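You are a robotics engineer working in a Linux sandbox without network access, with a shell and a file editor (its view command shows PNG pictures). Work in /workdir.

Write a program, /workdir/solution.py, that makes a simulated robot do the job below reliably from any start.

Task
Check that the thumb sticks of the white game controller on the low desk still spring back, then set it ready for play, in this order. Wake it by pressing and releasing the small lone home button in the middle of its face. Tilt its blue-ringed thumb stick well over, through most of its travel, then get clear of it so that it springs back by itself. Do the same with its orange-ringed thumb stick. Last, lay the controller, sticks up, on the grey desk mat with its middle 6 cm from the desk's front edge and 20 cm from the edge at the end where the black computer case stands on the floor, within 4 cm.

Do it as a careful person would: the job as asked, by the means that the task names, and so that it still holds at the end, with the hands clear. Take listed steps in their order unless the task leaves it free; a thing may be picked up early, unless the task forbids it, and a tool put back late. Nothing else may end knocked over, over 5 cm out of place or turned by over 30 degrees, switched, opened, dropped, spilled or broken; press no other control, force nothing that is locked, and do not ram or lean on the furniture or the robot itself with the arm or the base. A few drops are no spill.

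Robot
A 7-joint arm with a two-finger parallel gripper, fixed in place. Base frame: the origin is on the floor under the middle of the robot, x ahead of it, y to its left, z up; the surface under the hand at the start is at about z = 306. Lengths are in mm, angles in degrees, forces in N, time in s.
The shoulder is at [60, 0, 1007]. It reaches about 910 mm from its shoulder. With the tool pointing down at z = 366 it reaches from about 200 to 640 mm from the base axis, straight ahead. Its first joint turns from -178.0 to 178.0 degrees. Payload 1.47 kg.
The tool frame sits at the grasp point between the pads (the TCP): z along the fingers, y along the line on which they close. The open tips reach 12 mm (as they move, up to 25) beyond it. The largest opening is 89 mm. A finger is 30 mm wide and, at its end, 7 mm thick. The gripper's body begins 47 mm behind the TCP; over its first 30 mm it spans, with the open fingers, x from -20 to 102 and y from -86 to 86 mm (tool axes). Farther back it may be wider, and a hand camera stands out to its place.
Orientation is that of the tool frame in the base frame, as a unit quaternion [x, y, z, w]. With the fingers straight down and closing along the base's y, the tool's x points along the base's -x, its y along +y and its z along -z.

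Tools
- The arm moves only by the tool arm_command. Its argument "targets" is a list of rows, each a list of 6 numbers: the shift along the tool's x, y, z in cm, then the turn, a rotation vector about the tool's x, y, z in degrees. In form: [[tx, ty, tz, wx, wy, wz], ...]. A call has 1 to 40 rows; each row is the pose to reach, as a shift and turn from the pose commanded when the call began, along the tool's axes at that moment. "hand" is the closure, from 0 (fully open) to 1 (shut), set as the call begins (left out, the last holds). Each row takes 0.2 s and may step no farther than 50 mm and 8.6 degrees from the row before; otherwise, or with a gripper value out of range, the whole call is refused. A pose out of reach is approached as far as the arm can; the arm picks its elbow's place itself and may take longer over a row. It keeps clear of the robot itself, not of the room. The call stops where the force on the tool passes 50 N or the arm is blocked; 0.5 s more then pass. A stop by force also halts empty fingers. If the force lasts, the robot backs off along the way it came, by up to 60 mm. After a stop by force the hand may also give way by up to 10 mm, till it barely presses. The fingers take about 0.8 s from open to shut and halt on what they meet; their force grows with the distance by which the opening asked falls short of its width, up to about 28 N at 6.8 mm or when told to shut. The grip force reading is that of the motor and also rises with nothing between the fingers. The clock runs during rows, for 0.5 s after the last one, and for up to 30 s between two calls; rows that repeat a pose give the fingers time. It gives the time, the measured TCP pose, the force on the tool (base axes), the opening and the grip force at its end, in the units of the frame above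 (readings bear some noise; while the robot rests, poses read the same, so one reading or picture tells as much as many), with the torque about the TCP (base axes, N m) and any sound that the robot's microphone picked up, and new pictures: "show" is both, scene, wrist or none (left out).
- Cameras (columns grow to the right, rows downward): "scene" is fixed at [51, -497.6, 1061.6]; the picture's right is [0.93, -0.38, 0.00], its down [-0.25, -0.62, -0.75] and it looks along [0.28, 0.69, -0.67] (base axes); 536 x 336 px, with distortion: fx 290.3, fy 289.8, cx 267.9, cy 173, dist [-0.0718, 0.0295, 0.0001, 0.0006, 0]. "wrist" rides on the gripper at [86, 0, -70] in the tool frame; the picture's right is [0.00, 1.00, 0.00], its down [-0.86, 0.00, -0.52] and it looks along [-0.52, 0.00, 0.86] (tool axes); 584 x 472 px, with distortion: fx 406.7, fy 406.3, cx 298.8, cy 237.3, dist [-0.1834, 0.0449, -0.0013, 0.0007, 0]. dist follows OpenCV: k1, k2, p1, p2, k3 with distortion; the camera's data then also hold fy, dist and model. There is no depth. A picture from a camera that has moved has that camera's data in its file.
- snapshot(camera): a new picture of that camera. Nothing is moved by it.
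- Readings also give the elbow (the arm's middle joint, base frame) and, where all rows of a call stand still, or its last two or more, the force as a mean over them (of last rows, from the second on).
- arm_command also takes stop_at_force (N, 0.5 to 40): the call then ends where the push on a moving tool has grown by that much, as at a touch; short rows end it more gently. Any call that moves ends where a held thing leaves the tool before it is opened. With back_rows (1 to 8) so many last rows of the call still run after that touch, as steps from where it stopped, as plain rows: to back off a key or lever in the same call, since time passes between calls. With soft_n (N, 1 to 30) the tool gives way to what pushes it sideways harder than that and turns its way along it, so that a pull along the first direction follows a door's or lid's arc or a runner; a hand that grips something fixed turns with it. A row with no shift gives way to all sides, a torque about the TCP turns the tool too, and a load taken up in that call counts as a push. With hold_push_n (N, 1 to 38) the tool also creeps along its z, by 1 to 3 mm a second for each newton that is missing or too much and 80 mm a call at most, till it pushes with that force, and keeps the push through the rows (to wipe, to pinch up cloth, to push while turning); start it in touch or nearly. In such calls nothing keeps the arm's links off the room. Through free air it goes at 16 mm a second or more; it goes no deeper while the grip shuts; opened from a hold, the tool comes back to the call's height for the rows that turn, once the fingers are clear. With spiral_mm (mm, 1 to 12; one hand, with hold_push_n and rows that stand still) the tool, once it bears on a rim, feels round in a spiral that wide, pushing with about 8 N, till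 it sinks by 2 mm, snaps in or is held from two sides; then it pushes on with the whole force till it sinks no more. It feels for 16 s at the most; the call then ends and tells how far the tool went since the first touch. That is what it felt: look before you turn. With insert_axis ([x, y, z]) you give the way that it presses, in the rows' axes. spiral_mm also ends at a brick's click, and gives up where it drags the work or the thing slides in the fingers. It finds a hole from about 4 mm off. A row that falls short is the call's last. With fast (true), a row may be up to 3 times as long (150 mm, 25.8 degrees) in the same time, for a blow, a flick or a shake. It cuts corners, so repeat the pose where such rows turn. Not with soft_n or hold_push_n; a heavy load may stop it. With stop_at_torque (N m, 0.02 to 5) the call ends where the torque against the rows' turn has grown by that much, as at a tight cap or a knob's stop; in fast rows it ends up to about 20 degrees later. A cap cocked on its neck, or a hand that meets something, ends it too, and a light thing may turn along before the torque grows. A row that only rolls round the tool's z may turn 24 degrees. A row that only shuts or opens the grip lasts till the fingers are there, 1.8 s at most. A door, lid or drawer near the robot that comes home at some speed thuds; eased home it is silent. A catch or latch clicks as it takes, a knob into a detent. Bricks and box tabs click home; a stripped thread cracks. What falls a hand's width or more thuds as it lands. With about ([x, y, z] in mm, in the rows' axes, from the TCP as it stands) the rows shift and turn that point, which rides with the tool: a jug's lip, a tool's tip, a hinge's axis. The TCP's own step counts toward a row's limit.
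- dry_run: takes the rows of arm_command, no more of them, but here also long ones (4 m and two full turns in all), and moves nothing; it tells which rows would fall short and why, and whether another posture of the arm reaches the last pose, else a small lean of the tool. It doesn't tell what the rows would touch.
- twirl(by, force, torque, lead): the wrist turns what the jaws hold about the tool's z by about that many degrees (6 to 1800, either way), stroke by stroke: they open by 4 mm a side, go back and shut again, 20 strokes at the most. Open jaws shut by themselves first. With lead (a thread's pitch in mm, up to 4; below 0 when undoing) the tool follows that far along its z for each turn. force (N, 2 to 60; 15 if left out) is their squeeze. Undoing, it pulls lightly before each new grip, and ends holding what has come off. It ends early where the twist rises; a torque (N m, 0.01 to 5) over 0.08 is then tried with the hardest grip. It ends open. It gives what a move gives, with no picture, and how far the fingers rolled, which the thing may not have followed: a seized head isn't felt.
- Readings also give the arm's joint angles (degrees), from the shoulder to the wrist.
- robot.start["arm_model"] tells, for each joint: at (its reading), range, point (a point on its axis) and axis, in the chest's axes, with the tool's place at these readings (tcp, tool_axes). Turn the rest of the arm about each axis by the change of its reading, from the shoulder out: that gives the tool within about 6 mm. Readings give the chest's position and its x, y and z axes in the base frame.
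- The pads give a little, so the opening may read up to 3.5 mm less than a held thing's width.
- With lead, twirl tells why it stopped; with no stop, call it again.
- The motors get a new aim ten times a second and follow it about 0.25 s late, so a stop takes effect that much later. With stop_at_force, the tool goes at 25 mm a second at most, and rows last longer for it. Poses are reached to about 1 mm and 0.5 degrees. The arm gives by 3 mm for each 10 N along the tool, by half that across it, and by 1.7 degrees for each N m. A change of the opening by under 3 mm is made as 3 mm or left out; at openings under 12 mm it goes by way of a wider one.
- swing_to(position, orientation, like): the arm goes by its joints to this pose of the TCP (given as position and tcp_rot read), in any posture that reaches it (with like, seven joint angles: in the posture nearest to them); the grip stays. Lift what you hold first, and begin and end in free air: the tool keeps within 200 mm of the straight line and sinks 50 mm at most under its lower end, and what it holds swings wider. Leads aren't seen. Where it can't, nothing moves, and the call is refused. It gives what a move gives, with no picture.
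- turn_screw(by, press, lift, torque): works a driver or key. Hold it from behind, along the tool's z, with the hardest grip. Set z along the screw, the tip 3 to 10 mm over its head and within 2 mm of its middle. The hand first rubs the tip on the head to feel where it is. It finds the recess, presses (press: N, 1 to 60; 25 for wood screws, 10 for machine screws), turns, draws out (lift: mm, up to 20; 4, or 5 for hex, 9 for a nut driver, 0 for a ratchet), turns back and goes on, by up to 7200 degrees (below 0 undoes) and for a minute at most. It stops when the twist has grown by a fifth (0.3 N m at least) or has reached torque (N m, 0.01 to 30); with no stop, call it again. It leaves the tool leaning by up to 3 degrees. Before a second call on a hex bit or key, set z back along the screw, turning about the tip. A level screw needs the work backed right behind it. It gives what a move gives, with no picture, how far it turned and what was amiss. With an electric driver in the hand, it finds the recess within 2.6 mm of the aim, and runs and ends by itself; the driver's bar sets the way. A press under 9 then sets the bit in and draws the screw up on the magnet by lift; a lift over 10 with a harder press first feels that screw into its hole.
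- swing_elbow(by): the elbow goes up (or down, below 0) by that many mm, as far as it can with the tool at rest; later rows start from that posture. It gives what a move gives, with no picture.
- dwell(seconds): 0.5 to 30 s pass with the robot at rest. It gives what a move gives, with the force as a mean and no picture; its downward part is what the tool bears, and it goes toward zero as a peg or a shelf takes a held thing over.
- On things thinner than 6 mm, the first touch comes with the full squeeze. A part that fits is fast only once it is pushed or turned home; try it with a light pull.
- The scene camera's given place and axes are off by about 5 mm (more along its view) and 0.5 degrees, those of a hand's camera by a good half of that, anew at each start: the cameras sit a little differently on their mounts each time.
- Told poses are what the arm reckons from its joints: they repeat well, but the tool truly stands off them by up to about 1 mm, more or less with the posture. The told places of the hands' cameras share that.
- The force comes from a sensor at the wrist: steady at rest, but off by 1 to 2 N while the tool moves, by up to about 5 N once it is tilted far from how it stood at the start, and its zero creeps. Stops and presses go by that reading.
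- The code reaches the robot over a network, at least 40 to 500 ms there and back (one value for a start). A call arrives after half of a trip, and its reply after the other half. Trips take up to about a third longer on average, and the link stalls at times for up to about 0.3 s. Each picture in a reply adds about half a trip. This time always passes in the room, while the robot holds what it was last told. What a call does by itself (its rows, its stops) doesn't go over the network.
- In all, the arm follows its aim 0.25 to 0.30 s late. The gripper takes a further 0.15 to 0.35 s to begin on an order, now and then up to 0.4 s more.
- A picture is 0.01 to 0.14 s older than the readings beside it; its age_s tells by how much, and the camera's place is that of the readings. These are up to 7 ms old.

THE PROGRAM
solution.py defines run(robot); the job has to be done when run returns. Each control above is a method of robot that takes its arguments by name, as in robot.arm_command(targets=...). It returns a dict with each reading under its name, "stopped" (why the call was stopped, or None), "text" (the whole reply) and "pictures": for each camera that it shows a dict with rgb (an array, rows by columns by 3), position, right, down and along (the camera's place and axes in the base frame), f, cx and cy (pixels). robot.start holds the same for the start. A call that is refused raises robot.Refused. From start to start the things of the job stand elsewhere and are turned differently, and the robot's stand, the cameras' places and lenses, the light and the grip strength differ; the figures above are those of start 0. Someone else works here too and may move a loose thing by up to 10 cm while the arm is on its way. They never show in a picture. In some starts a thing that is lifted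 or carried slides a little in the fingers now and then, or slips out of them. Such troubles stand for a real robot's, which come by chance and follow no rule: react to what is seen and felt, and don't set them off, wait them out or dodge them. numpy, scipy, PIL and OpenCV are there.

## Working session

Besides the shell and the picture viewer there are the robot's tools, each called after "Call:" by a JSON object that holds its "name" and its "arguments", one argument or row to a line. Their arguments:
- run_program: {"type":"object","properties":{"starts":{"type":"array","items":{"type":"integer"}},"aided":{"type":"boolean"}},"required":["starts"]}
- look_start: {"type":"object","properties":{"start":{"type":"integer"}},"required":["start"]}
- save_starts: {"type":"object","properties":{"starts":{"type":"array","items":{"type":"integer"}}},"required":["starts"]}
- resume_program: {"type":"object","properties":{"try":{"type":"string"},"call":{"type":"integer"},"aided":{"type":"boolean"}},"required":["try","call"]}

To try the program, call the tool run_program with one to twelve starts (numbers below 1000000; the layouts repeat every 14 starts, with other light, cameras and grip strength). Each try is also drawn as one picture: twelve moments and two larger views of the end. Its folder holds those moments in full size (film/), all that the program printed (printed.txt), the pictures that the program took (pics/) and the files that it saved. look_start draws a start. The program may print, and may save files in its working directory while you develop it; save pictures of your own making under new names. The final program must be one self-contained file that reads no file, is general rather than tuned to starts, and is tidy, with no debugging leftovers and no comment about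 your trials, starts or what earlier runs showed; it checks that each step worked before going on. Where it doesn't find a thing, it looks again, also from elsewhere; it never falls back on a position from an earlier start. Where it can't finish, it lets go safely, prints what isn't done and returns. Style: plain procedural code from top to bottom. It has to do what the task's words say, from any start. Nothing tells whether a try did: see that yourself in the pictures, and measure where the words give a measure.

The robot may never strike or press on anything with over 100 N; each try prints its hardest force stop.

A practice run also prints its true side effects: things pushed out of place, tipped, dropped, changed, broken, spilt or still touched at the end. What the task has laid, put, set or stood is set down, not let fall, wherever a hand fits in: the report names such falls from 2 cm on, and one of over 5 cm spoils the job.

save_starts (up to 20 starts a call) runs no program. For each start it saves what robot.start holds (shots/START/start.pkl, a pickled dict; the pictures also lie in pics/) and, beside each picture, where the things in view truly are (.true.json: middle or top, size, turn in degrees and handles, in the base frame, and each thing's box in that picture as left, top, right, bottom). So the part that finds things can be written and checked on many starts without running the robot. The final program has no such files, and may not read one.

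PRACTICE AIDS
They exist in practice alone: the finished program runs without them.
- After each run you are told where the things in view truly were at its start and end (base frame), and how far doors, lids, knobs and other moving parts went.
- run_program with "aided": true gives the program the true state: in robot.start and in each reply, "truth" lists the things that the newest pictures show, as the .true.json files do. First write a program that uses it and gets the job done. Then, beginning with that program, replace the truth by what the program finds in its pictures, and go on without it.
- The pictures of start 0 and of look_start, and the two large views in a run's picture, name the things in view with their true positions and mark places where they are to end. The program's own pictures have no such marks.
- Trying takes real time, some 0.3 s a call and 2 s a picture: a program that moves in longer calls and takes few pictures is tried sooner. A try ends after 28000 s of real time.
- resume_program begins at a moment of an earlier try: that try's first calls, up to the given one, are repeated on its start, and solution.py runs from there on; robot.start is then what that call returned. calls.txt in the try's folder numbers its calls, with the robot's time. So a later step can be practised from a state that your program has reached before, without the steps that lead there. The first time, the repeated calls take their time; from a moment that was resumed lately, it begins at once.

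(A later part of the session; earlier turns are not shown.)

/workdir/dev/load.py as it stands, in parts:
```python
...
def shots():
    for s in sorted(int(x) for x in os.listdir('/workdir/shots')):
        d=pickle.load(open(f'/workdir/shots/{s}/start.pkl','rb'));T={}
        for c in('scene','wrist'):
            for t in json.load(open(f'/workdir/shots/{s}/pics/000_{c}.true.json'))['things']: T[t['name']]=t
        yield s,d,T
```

View /workdir/dev/a.png

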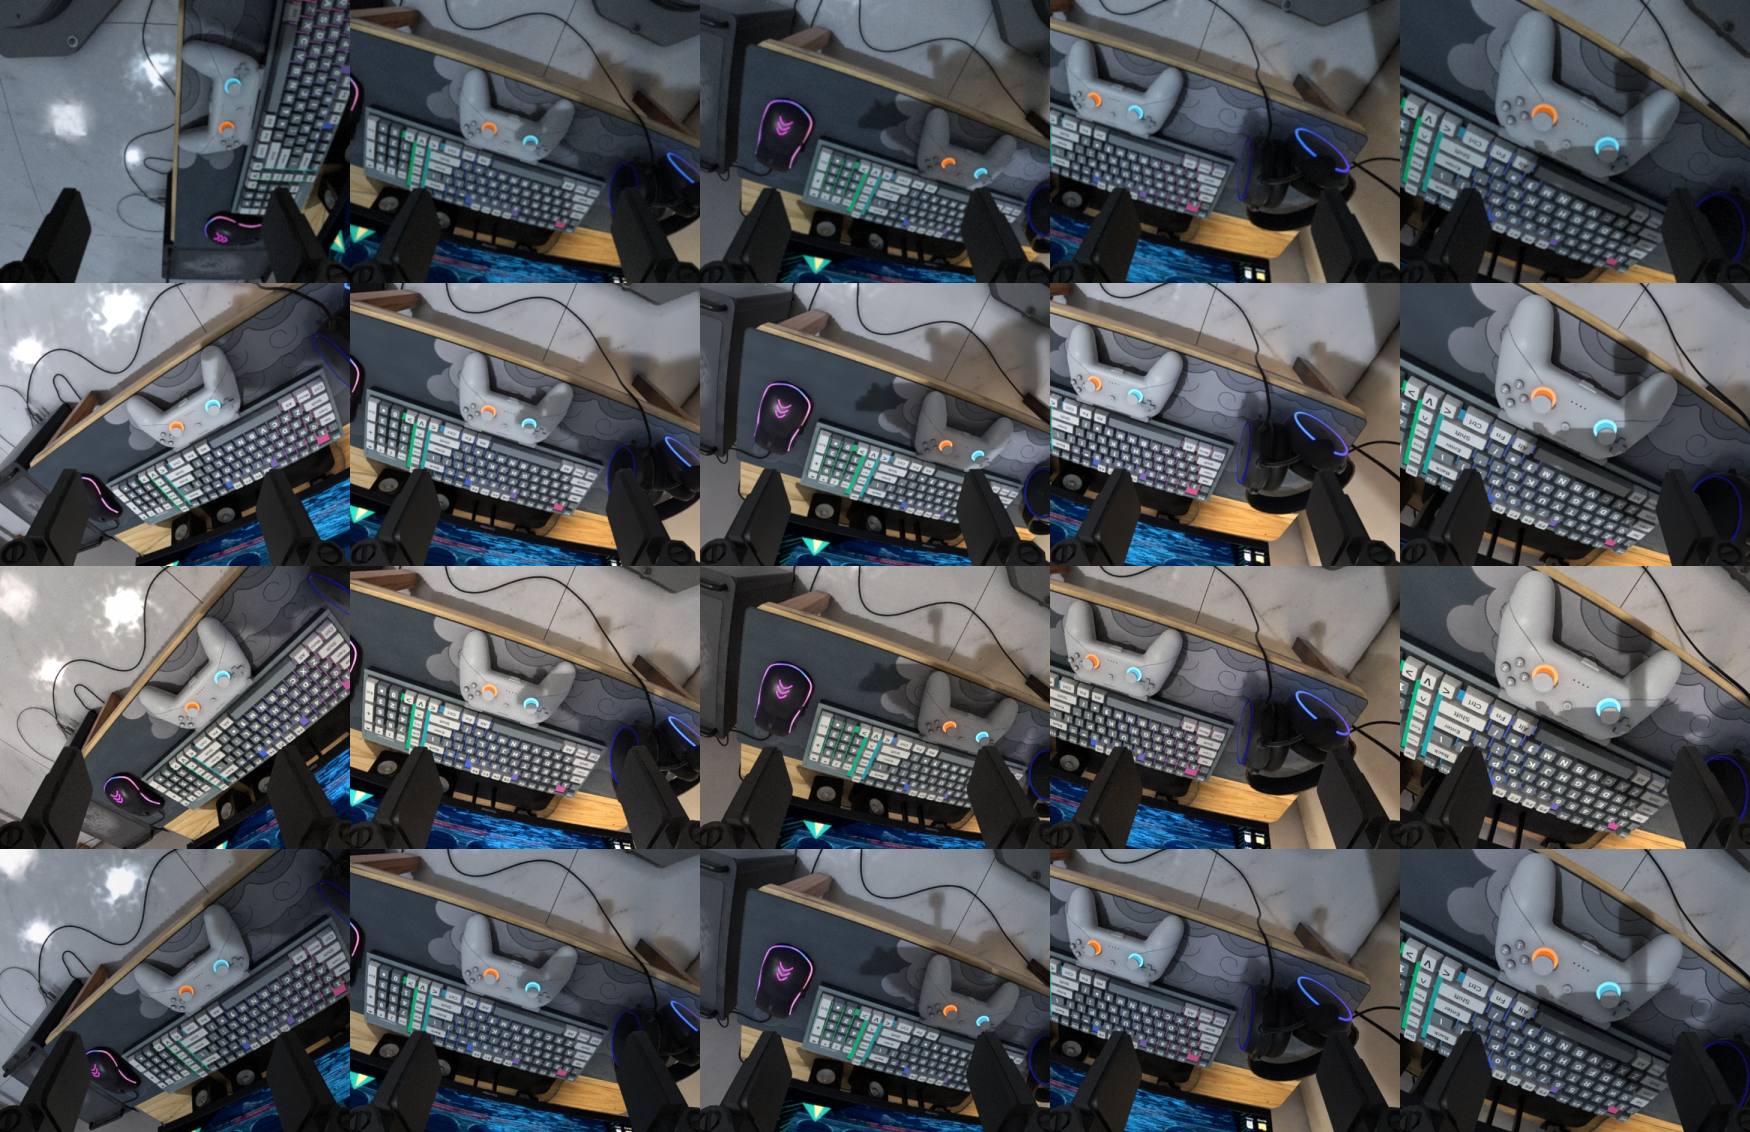

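```bash
cd /workdir && ls && ls runs dev && cat solution.py && cat dev/geo.py dev/load.py dev/common.py
```

```text
dev
pics
runs
shots
solution.py
start0
dev:
S0.png
S1.png
S2.png
W0.png
W1.png
W2.png
a.png
b.png
common.py
geo.py
load.py
summ.py

runs:
002_start11
003_start11
004_start11
007_start11
008_start0
008_start10
008_start15
008_start19
008_start2
008_start20
008_start26
008_start3
008_start38
008_start50
import numpy as np, cv2, pickle
from scipy.spatial.transform import Rotation as Rot
def wrap(a): return (a+180)%360-180
def run(robot):
    r=robot.start
    log=[('start',r)]
    T={}
    def upd():
        for t in r.get('truth',[]): T[t['name']]=t
    upd()
    z=np.array([0,0,1.])
    def yaw():
        x=Rot.from_quat(r['tcp_rot']).as_matrix()[:,0]; return np.degrees(np.arctan2(x[1],x[0]))
    def go(tag,p,y,step=35,hold=2,show='wrist',**k):
        nonlocal r
        p0=np.array(r['position']); j=r['joint angles']
        daz=wrap(np.degrees(np.arctan2(p[1],p[0])-np.arctan2(p0[1],p0[0])))
        d=wrap(y-yaw()); d=min((d,d-360,d+360),key=lambda d:abs(j[4]+j[6]+daz-d)+0.3*abs(d))
        R0=Rot.from_quat(r['tcp_rot']); y0=yaw()
        n=int(max(1,np.ceil(np.linalg.norm(p-p0)/step),np.ceil(abs(d)/8)))
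        rr=[]
        for i in range(1,n+1):
            R=Rot.from_euler('xz',[180,y0+d*i/n],degrees=True)
            rr.append([*(R0.inv().apply(p-p0)*i/n/10),*(R0.inv()*R).as_rotvec(degrees=True)])
        r=robot.arm_command(targets=(rr+rr[-1:]*hold)[:40],show=show,**k); upd()
        g=T['game controller']
        print(tag,r['t'],r['position'],round(yaw()),np.round(r['joint angles']).astype(int).tolist(),r.get('mean force',r['wrist_force']),r['opening'],(r['stopped'] or '')[:50],r.get('heard',''),[t['now'] for t in r['truth'] if 'stick' in t['name']],g['centre'],g['yaw'],g['tilt'],'SHORT' if 'short' in r['text'] else '')
        log.append((tag,r))
    def P(a,b,h):
        g=T['game controller']; w=np.radians(g['yaw']); u=np.array([np.cos(w),np.sin(w),0]); v=np.cross(z,u)
        return np.array(g['centre'])*[1,1,0]+a*u+b*v+h*z
    W=lambda:T['game controller']['yaw']
    c=P(0,0,0); az=np.degrees(np.arctan2(c[1],c[0])); az0=np.degrees(np.arctan2(r['position'][1],r['position'][0]))
    go('first',c*(1-60/np.linalg.norm(c))+z*560,yaw()+az-az0,show='both')
    go('front',P(0,-60,560),yaw(),show='none')
    go('s0',P(0,-60,560),W()-70)
    go('s1',P(160,-60,560),W()-70,show='both')
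    go('s2',P(290,-60,560),W()-70)
    go('s-1',P(-130,-60,560),W()-70)
    go('c0',P(0,0,500),W()-60)
    go('c1',P(0,10,450),W()-60)
    go('c2',P(0,10,480),W()+50)
    go('c3',P(-20,13,440),W())
    go('c4',P(-30,13,420),W(),hand=1,hold=5)
    go('e',P(-2.5,27,385),W(),show='none')
    go('touch',P(-2.5,27,370),W(),step=0.7,hold=0,stop_at_force=4.5)
    h=r['position'][2]
    go('up',P(-2.5,27,410),W(),show='none')
    for su in(-30.8-6,25.7-6):
        go('over',P(su,-6,405),W())
        go('behind',P(su,-6,h+5.3),W(),step=8)
        go('push',P(su,8,h+5.3),W(),step=2)
        go('up',np.array(r['position'])+z*25,W(),step=10)
    go('open',P(0,16,420),W(),hand=0.24,hold=5)
    go('open',P(0,16,375),W(),show='none')
    go('open',P(0,16,351),W(),step=3,stop_at_force=3,show='none')
    p=np.array(r['position']); w=W()
    go('shut',p,w,hand=1,hold=6)
    go('lift',p+z*10,w,step=3,hold=4)
    g=np.array(T['desk mat']['top'])*[1,1,0]+np.array([-22,22,0])+np.array([12,12,0])+z*(p[2]+10)
    go('carry',g,-45,step=8,hold=4)
    go('down',g-z*15,-45,step=1,hold=0,stop_at_force=3)
    go('open',np.array(r['position']),-45,hand=0.24,hold=6,show='none')
    go('up',g+z*80,-45,step=10)
    pickle.dump(log,open('log.pkl','wb'))
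import numpy as np, cv2, pickle
def K(p): return np.array([[p['f'],0,p['cx']],[0,p['fy'],p['cy']],[0,0,1.]])
def axes(p): return np.array([p['right'],p['down'],p['along']])
def proj(p,X):
    Y=(np.asarray(X,float)-p['position'])@axes(p).T
    x=Y[...,0]/Y[...,2];y=Y[...,1]/Y[...,2];k1,k2,p1,p2,k3=p['dist'];r=x*x+y*y
    g=1+k1*r+k2*r*r+k3*r**3
    return np.stack([p['f']*(x*g+2*p1*x*y+p2*(r+2*x*x))+p['cx'],p['fy']*(y*g+p1*(r+2*y*y)+2*p2*x*y)+p['cy']],-1)
def ray(p,uv):
    q=cv2.undistortPointsIter(np.asarray(uv,float).reshape(-1,1,2),K(p),np.array(p['dist']),None,None,(3,50,1e-9)).reshape(-1,2)
    d=np.c_[q,np.ones(len(q))]@axes(p); return d/np.linalg.norm(d,axis=1,keepdims=True)
def onz(p,uv,z):
    d=ray(p,uv); return p['position']+d*((z-p['position'][2])/d[:,2])[:,None]
def ortho(p,c,u,v,z,ur,vr,s):
    U,V=np.meshgrid(np.arange(ur[0],ur[1],1/s),np.arange(vr[1],vr[0],-1/s))
    X=np.array([c[0],c[1],z])+U[...,None]*u+V[...,None]*v
    m=proj(p,X).astype(np.float32)
    return cv2.remap(p['rgb'],m[...,0],m[...,1],cv2.INTER_CUBIC)
def grid(im,ur,vr,s,step=10):
    im=im.copy()
    for a in range(int(np.ceil(ur[0]/step))*step,ur[1],step):
        for b in range(int(np.ceil(vr[0]/step))*step,vr[1],step):
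            cv2.circle(im,(int((a-ur[0])*s),int((vr[1]-b)*s)),2 if (a%50==0 or b%50==0) else 1,(255,255,0) if a and b else (255,0,0),-1)
    return im
import pickle,json,glob,os,numpy as np
def shots():
    for s in sorted(int(x) for x in os.listdir('/workdir/shots')):
        d=pickle.load(open(f'/workdir/shots/{s}/start.pkl','rb'));T={}
        for c in('scene','wrist'):
            for t in json.load(open(f'/workdir/shots/{s}/pics/000_{c}.true.json'))['things']: T[t['name']]=t
        yield s,d,T
import numpy as np, cv2, pickle
from scipy.spatial.transform import Rotation as Rot
def pose(r): return np.array(r['position'],float), Rot.from_quat(r['tcp_rot']).as_matrix()
def down(yaw, tilt=0):
    R=Rot.from_euler('z',yaw,degrees=True).as_matrix()@np.diag([1.,-1,-1])
    return R@Rot.from_euler('y',tilt,degrees=True).as_matrix()
def rows(r,p,R,step=40,ang=7):
    p0,R0=pose(r)
    d=R0.T@(np.array(p)-p0); w=Rot.from_matrix(R0.T@R).as_rotvec(degrees=True)
    n=int(max(1,np.ceil(np.linalg.norm(d)/step),np.ceil(np.linalg.norm(w)/ang)))
    return [[*(d*k/n/10),*(w*k/n)] for k in range(1,n+1)]
def brief(r): return {k:v for k,v in r.items() if k not in('pictures','text','truth','arm_model')}
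```

View /workdir/start0/pics/000_scene.png

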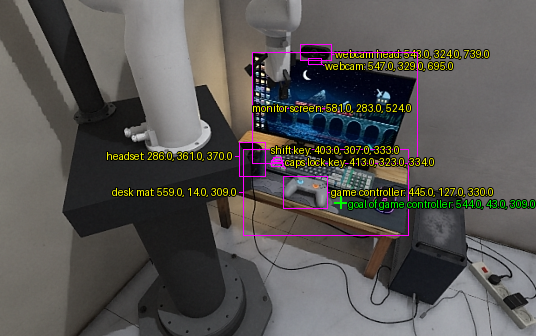

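View /workdir/start0/pics/000_wrist.png

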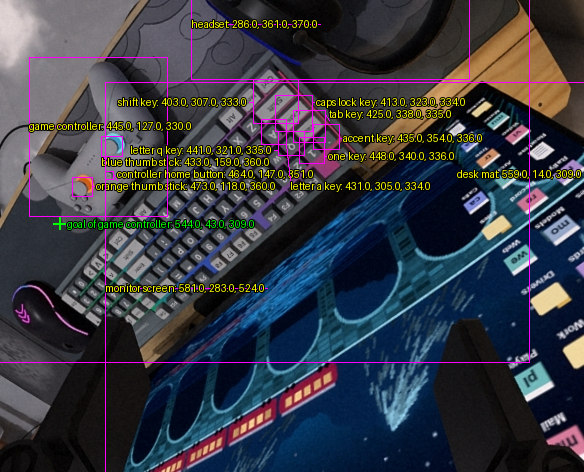

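```bash
cd /workdir && cat > dev/logs.py <<'E'
import pickle,glob,numpy as np
def logs():
    for s in (0,2,3,10,15,19,20,26,38,50):
        yield s,pickle.load(open(f'/workdir/runs/008_start{s}/log.pkl','rb'))
E
cat > /tmp/a.py <<'E'
import sys; sys.path.insert(0,'/workdir/dev')
from logs import *; import cv2
ims=[]
for s,L in logs():
    if s not in (0,20,38): continue
    D={}
    for t,r in L: D.setdefault(t,r)
    ims.append(np.hstack([D[k]['pictures']['wrist']['rgb'] for k in('first','s1','c3')]))
    print(s,[x.shape for x in ims])
w=min(i.shape[1] for i in ims)
cv2.imwrite('/workdir/dev/a.png',np.vstack([i[:,:w] for i in ims])[...,::-1])
E
python3 /tmp/a.py
```

```text
0 [(472, 1752, 3)]
20 [(472, 1752, 3), (472, 1752, 3)]
38 [(472, 1752, 3), (472, 1752, 3), (472, 1752, 3)]
```

View /workdir/dev/a.png

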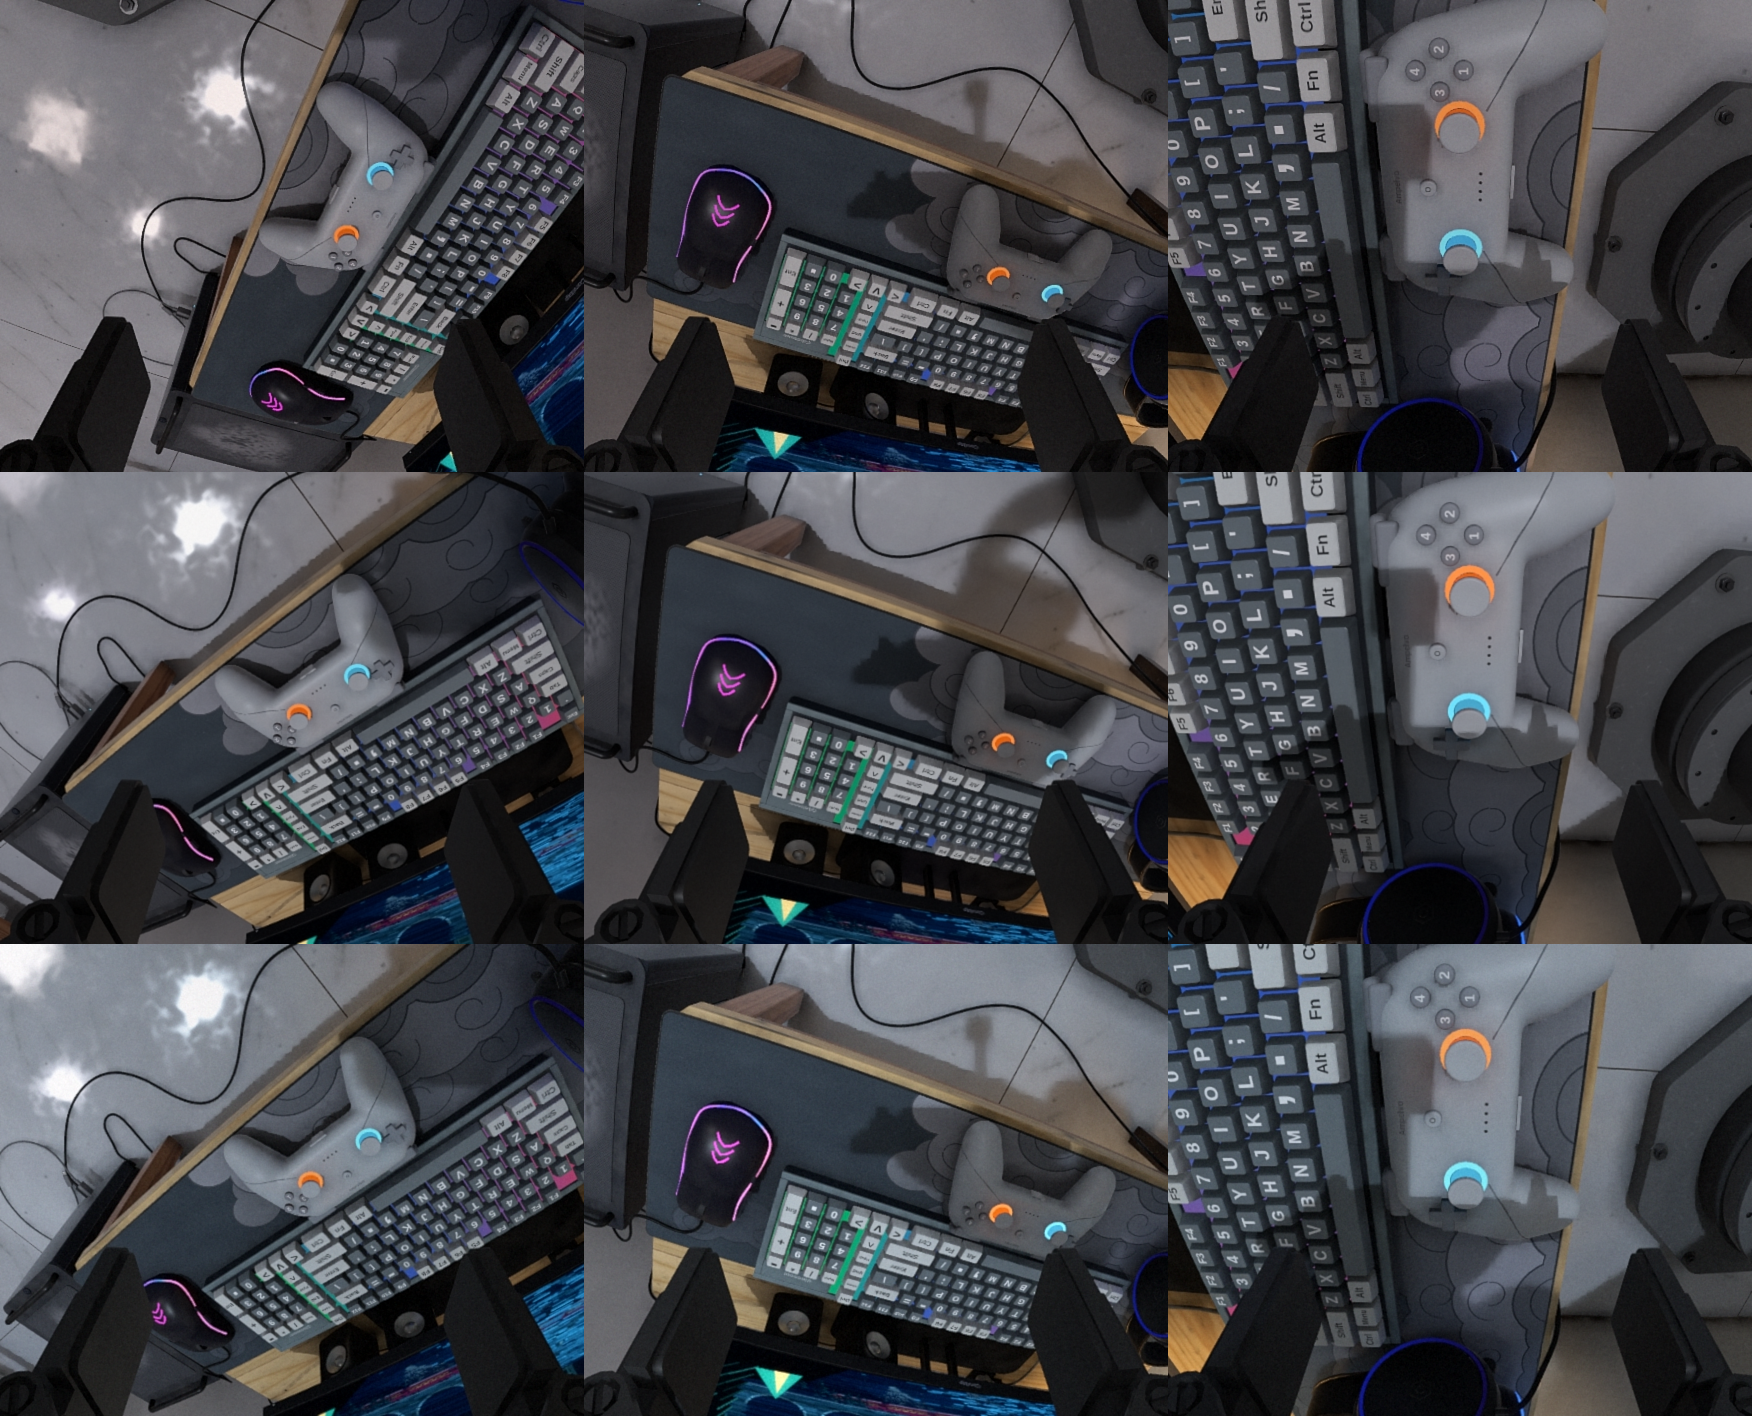

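```bash
cd /workdir && cat > dev/coarse.py <<'E'
import numpy as np, cv2
from scipy import ndimage
RING_Z=352.; SPAN=56.5
def project(pic,points):
    local=(np.asarray(points,float)-pic['position'])@np.array([pic['right'],pic['down'],pic['along']]).T
    depth=np.maximum(local[...,2],1e-3)
    x,y=local[...,0]/depth,local[...,1]/depth
    k1,k2,p1,p2,k3=pic['dist']
    r=x*x+y*y
    gain=1+r*(k1+r*(k2+r*k3))
    px=np.stack([pic['f']*(x*gain+2*p1*x*y+p2*(r+2*x*x))+pic['cx'],pic['fy']*(y*gain+p1*(r+2*y*y)+2*p2*x*y)+pic['cy']],-1)
    h,w=pic['rgb'].shape[:2]
    px[r>1.6*((w*w+h*h)/4/pic['f']**2)]=-1e4
    return px
def sample(pic,points):
    px=project(pic,points).astype(np.float32)
    return cv2.remap(pic['rgb'].astype(np.float32),px[...,0],px[...,1],cv2.INTER_LINEAR)
def candidates(pic):
    xs,ys=np.meshgrid(np.arange(-300,950,2.),np.arange(-900,900,2.),indexing='ij')
    pts=np.stack([xs,ys,np.full_like(xs,RING_Z)],-1)
    top=sample(pic,pts)
    blur=lambda a,s:cv2.GaussianBlur(a,(0,0),s)
    warm=blur(top[...,0]-top[...,2],3)-blur(top[...,0]-top[...,2],9)
    bright=blur(top.max(-1),3)
    spots=[]
    for sign in(-1,1):
        m=sign*warm
        i=np.argwhere((m==ndimage.maximum_filter(m,9))&(m>6)&(bright>80))
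        spots.append([(pts[a,b],m[a,b]) for a,b in i])
    out=[]
    along,across=np.meshgrid(np.arange(-10,11,4.),np.arange(-8,17,4.))
    for b,sb in spots[0]:
        for o,so in spots[1]:
            d=np.linalg.norm(o-b)
            if abs(d-SPAN)>12: continue
            u=(o-b)/d; v=np.array([-u[1],u[0],0]); mid=(o+b)/2
            face=sample(pic,mid+along[...,None]*u+across[...,None]*v).reshape(-1,3)
            lev=face.mean()
            tint=np.ptp(face.mean(0))/max(lev,1); rough=face.mean(1).std()/max(lev,1)
            out.append((np.sqrt(sb*so),sb,so,d,lev,tint,rough,mid,np.degrees(np.arctan2(u[1],u[0]))))
    return out
E
cat > /tmp/a.py <<'E'
import sys,time; sys.path.insert(0,'/workdir/dev')
from load import *; from coarse import *
np.set_printoptions(precision=2,suppress=True,linewidth=200)
good=[];bad=[]
for s,d,T in shots():
    g=T['game controller']; w=np.radians(g['yaw']); u=np.array([np.cos(w),np.sin(w),0]); v=np.array([-u[1],u[0],0])
    mid=np.array(g['centre'])-2.5*u+13.4*v
    for cam in('scene','wrist'):
        t=time.time(); C=candidates(d['pictures'][cam]); f=0
        for c in C:
            e=np.linalg.norm((c[7]-mid)[:2])
            if e<25 and abs(c[8]-g['yaw'])<20: good.append((s,cam=='scene',*c[:7],e,c[8]-g['yaw'])); f=1
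            else: bad.append((s,cam=='scene',*c[:7],e,0))
        if cam=='scene' and not f: print('missing',s)
good=np.array(good);bad=np.array(bad); print(time.time()-t)
np.savez('/tmp/gb.npz',good=good,bad=bad)
for k in(1,0):
    G=good[good[:,1]==k];B=bad[bad[:,1]==k];print(len(G),len(B))
    print(np.percentile(G,[0,5,50,95,100],axis=0))
    B=B[(B[:,7]<0.35)&(B[:,8]<0.2)&(B[:,6]>50)]
    print(B[np.argsort(-B[:,2])][:12])
E
python3 /tmp/a.py
```

```text
missing 25
missing 43
0.07361626625061035
52 1762
[[  0.     1.    39.33  32.53  47.54  53.74  91.11   0.01   0.02   1.04  -2.86]
 [  2.55   1.    45.15  36.39  52.61  55.17 112.05   0.02   0.02   2.82  -1.4 ]
 [ 26.5    1.    52.99  43.72  63.38  56.57 136.8    0.07   0.03   7.76   0.  ]
 [ 50.45   1.    63.6   58.43  75.01  58.   162.2    0.17   0.05  19.3    1.47]
 [ 53.     1.    74.95  60.76  92.45  59.4  181.04   0.2    0.06  22.07   2.86]]
[[ 25.     1.    54.44  44.5   66.6   58.   126.6    0.06   0.03  35.6    0.  ]
 [ 43.     1.    51.66  42.62  62.63  60.83 132.48   0.03   0.03  26.11   0.  ]
 [ 31.     1.    35.44  21.62  58.11  45.61  97.19   0.2    0.11 586.05   0.  ]
 [ 37.     1.    34.61  26.23  45.67  52.04  95.54   0.25   0.16 531.66   0.  ]
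 [ 12.     1.    34.37  19.05  62.04  52.61 145.04   0.34   0.2  623.43   0.  ]
 [ 37.     1.    33.14  24.82  44.24  52.15  78.53   0.29   0.2  540.89   0.  ]
 [ 32.     1.    33.12  30.64  35.8   54.33 103.77   0.26   0.13 529.42   0.  ]
 [ 31.     1.    32.34  21.62  48.37  67.08  85.99   0.33   0.12 566.59   0.  ]
 [ 31.     1.    32.31  17.97  58.11  67.91 107.88   0.15   0.14 579.1    0.  ]
 [ 39.     1.    32.31  23.45  44.51  64.28  92.26   0.31   0.19 538.8    0.  ]
 [ 32.     1.    31.59  28.99  34.44  49.4   91.04   0.34   0.18 571.83   0.  ]
 [ 51.     1.    30.11  24.05  37.7   58.14 104.59   0.2    0.18 562.64   0.  ]]
33 1839
[[  0.     0.    28.54  18.27  17.16  49.52  84.58   0.01   0.04   0.75  -1.4 ]
 [  2.2    0.    32.89  20.5   45.22  53.18 108.02   0.01   0.04   1.98  -0.56]
 [ 25.     0.    51.17  40.01  70.62  56.57 155.21   0.06   0.06   5.02   1.4 ]
 [ 49.8    0.    74.24  61.57  98.92  59.4  190.51   0.13   0.46   9.95   4.8 ]
 [ 53.     0.    91.98  76.77 110.21  60.96 211.37   0.18   0.86  10.44   7.31]]
[[ 42.     0.    35.04  20.53  59.8   50.   195.73   0.29   0.19 508.34   0.  ]
 [ 16.     0.    25.9    9.95  67.43  68.12 174.04   0.09   0.14  57.91   0.  ]
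 [ 24.     0.    24.81  35.32  17.43  50.64  51.19   0.33   0.15 231.47   0.  ]
 [ 50.     0.    23.82  27.97  20.29  54.33 103.12   0.34   0.2  282.83   0.  ]
 [ 33.     0.    23.03  36.11  14.69  67.08  83.87   0.1    0.18  37.23   0.  ]
 [ 52.     0.    21.64  19.06  24.57  62.13  73.85   0.2    0.03 186.2    0.  ]
 [  3.     0.    21.2   22.43  20.03  44.94 124.42   0.3    0.1  232.36   0.  ]
 [  4.     0.    21.06  24.5   18.1   64.56 135.72   0.31   0.05 236.44   0.  ]
 [  4.     0.    21.06  24.5   18.1   50.48 134.26   0.3    0.05 226.32   0.  ]
 [ 13.     0.    20.21  21.86  18.68  56.04  88.18   0.18   0.11 342.24   0.  ]
 [ 16.     0.    19.31  16.56  22.51  68.35  75.61   0.29   0.02 209.61   0.  ]
 [ 32.     0.    19.31  13.45  27.72  62.61  77.42   0.23   0.01 252.18   0.  ]]
```

```bash
cd /workdir && cat > /tmp/a.py <<'E'
import sys; sys.path.insert(0,'/workdir/dev')
from logs import *; from geo import *; import cv2
rows=[]
for s,L in logs():
    if s not in (0,19): continue
    row=[]
    for i,(t,r) in enumerate(L):
        if t in('c4','touch','over','behind','push','up','open','lift','down') and r.get('pictures'):
            im=r['pictures']['wrist']['rgb'][40:400,150:450].copy()
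            cv2.putText(im,f'{i}{t}',(5,20),0,0.7,(255,255,0),2)
            row.append(im)
    print(len(row))
    row+= [row[0]*0]*(14-len(row))
    rows+= [np.hstack(row[:7]),np.hstack(row[7:14])]
cv2.imwrite('/workdir/dev/a.png',np.vstack(rows)[...,::-1])
E
python3 /tmp/a.py
```

```text
14
14
```

View /workdir/dev/a.png

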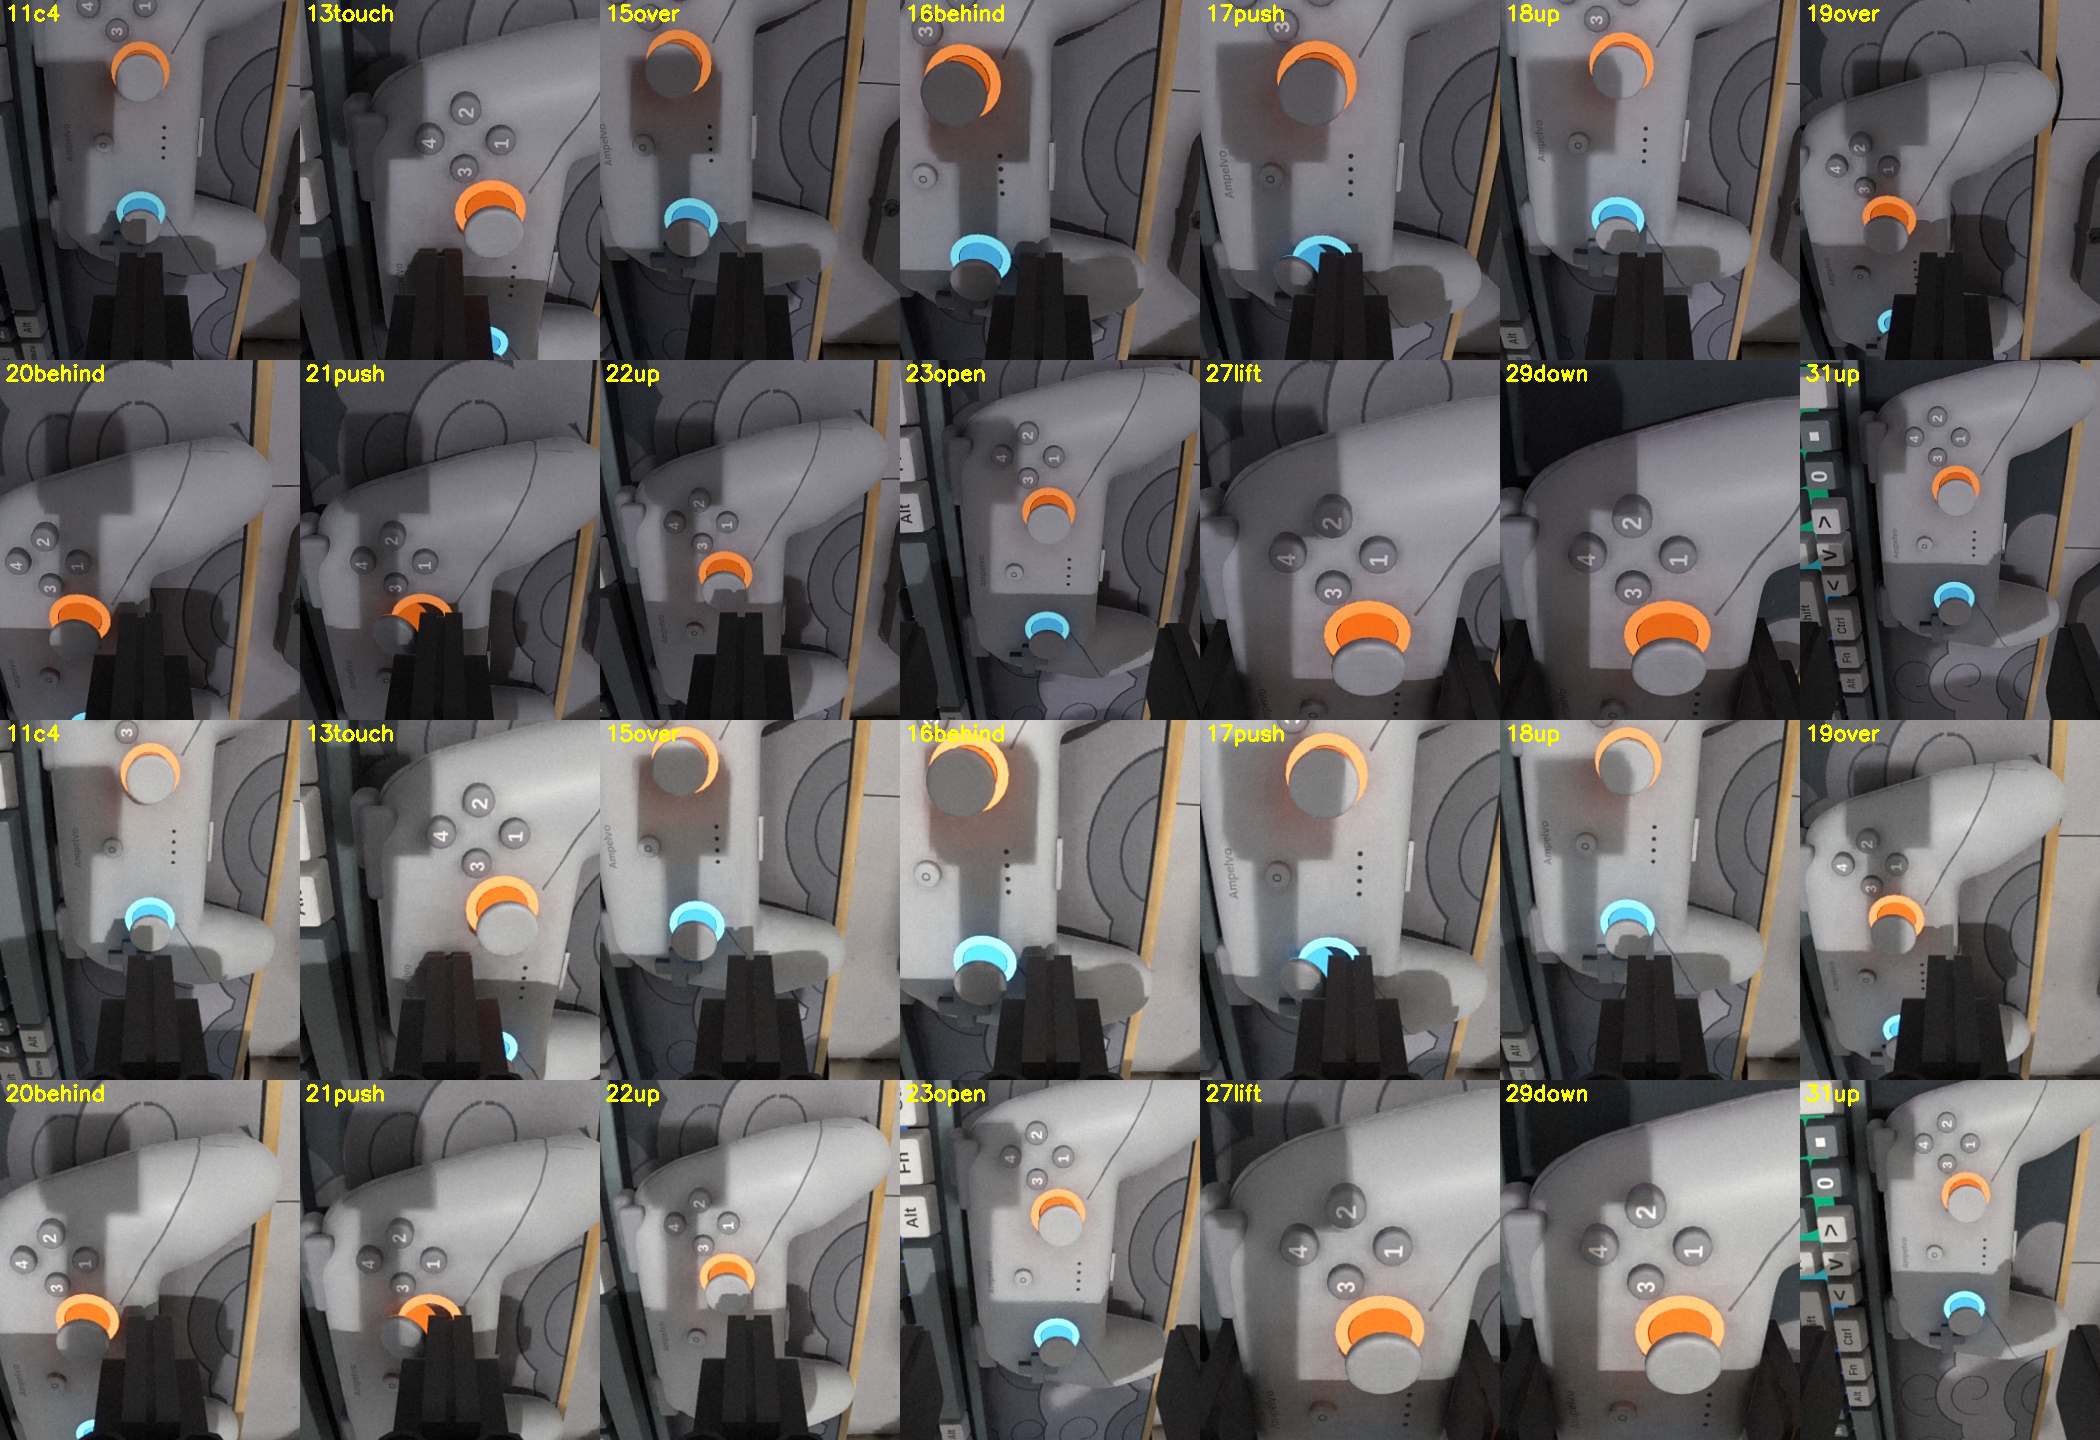

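```bash
cd /workdir && cat > dev/fine.py <<'E'
import numpy as np, cv2
from scipy.optimize import least_squares
from scipy.special import expit
from scipy.spatial.transform import Rotation as Rot
from coarse import project,sample
UP=np.array([0,0,1.])
G=dict(R=9.7,r=7.6,h1=17.,h2=19.5)
def rays(pic,px):
    K=np.array([[pic['f'],0,pic['cx']],[0,pic['fy'],pic['cy']],[0,0,1.]])
    q=cv2.undistortPointsIter(np.asarray(px,float).reshape(-1,1,2),K,np.array(pic['dist'],float),None,None,(3,30,1e-8)).reshape(-1,2)
    return np.c_[q,np.ones(len(q))]@np.array([pic['right'],pic['down'],pic['along']])
def patch(pic,guess,sign):
    a=np.linspace(0,2*np.pi,16,endpoint=False)
    rim=project(pic,guess+17*np.c_[np.cos(a),np.sin(a),0*a])
    if np.abs(rim).max()>5000: return None
    mask=np.zeros(pic['rgb'].shape[:2],np.uint8)
    cv2.fillConvexPoly(mask,np.int32(rim),1)
    y,x=np.nonzero(mask)
    rgb=pic['rgb'][y,x].astype(float)
    lit=rgb.max(1)>48
    if lit.sum()<100: return None
    x,y,rgb=x[lit],y[lit],rgb[lit]
    c=sign*(rgb[:,0]-rgb[:,2])
    base=np.percentile(c,35)
    glowing=(c>base+40)&(rgb.max(1)>150)
    if glowing.sum()<20: return None
    full=np.percentile(c[glowing],35)
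    glow=np.clip(((c-base)/(full-base)-0.2)/0.6,0,1)
    k=slice(None,None,max(1,len(x)//3000))
    return rays(pic,np.c_[x,y][k]),glow[k]
def model(pic,d,centre,lean,G=G,soft=1):
    eye=np.array(pic['position'])
    edge=soft*0.5*np.linalg.norm(centre-eye)/pic['f']
    def disc(mid,n,r):
        hit=eye+d*(((mid-eye)@n)/(d@n))[:,None]
        return expit((r-np.linalg.norm(hit-mid,axis=1))/edge)
    axis=Rot.from_rotvec(np.cross(UP,lean),degrees=True).apply(UP)
    pivot=centre-10*UP
    cap=np.maximum(disc(pivot+G['h1']*axis,axis,G['r']),disc(pivot+G['h2']*axis,axis,G.get('r2',G['r'])))
    return disc(centre,UP,G['R'])*(1-cap)
def fit_ring(pic,guess,sign,ahead=None,G=G):
    P=patch(pic,guess,sign)
    if P is None: return None
    d,glow=P
    def err(p,soft): return model(pic,d,guess+[p[0],p[1],0],p[2]*ahead if ahead is not None else 0*UP,G,soft)-glow
    best=None
    for t in ((0,18) if ahead is not None else (0,)):
        p=[0,0,t] if ahead is not None else [0,0]
        for soft in(4,1):
            f=least_squares(err,p,args=(soft,),max_nfev=25,x_scale=[1,1,3][:len(p)]); p=f.x
        if best is None or f.cost<best.cost: best=f
    p=best.x
    return guess+[p[0],p[1],0],(p[2] if len(p)>2 else 0),2*best.cost/glow.sum(),glow.sum()
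E
cat > /tmp/a.py <<'E'
import sys,time; sys.path.insert(0,'/workdir/dev')
from logs import *; from fine import *
np.set_printoptions(precision=2,suppress=True,linewidth=200)
data=[]
for s,L in logs():
    for i,(t,r) in enumerate(L):
        if t in('c1','c2','c3','c4','lift','behind'):
            T={x['name']:x for x in r['truth']}
            g=T['game controller']; w=np.radians(g['yaw']); u=np.array([np.cos(w),np.sin(w),0]); v=np.cross(UP,u)
            pic=r['pictures']['wrist']
            for sign,a in((-1,-30.8),(1,25.7)):
                c=np.array(g['centre'])+a*u+13.4*v+22*UP
                f=fit_ring(pic,c,sign)
                if f and f[2]<0.3 and f[3]>300: data.append((pic,f[0],patch(pic,f[0],sign)))
    if s==0: print(T['blue thumb stick'],g)
print(len(data))
data=data[::4]
def err(p):
    Gm=dict(R=p[0],r=p[1],h1=p[2],h2=p[3],r2=p[4])
    return np.concatenate([model(pic,d,c+[p[5+2*i],p[6+2*i],0],0*UP,Gm)-g for i,(pic,c,(d,g)) in enumerate(data)])
f=least_squares(err,[9.7,7.6,17,19.5,7.6]+[0]*(2*len(data)),max_nfev=15)
print(f.x[:5],2*f.cost/sum(d[2][1].sum() for d in data))
E
python3 /tmp/a.py
```

```text
{'name': 'blue thumb stick', 'centre': [432.0, 158.0, 367.0], 'handles': [[432.0, 158.0, 370.0]], 'moves': 'turns', 'axis': [-0.68, 0.73, 0.0], 'pivot': [431.0, 158.0, 350.0], 'now': -0.3, 'shut_open': [0.0, 22.0]} {'name': 'game controller', 'centre': [442.0, 126.0, 338.0], 'size': [155.0, 100.0, 43.0], 'yaw': -47.0, 'tilt': 1, 'foot_top_z': [316.0, 360.0]}
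132
[10.    7.34 18.95 20.54  7.7 ] 0.023712054631297975
```

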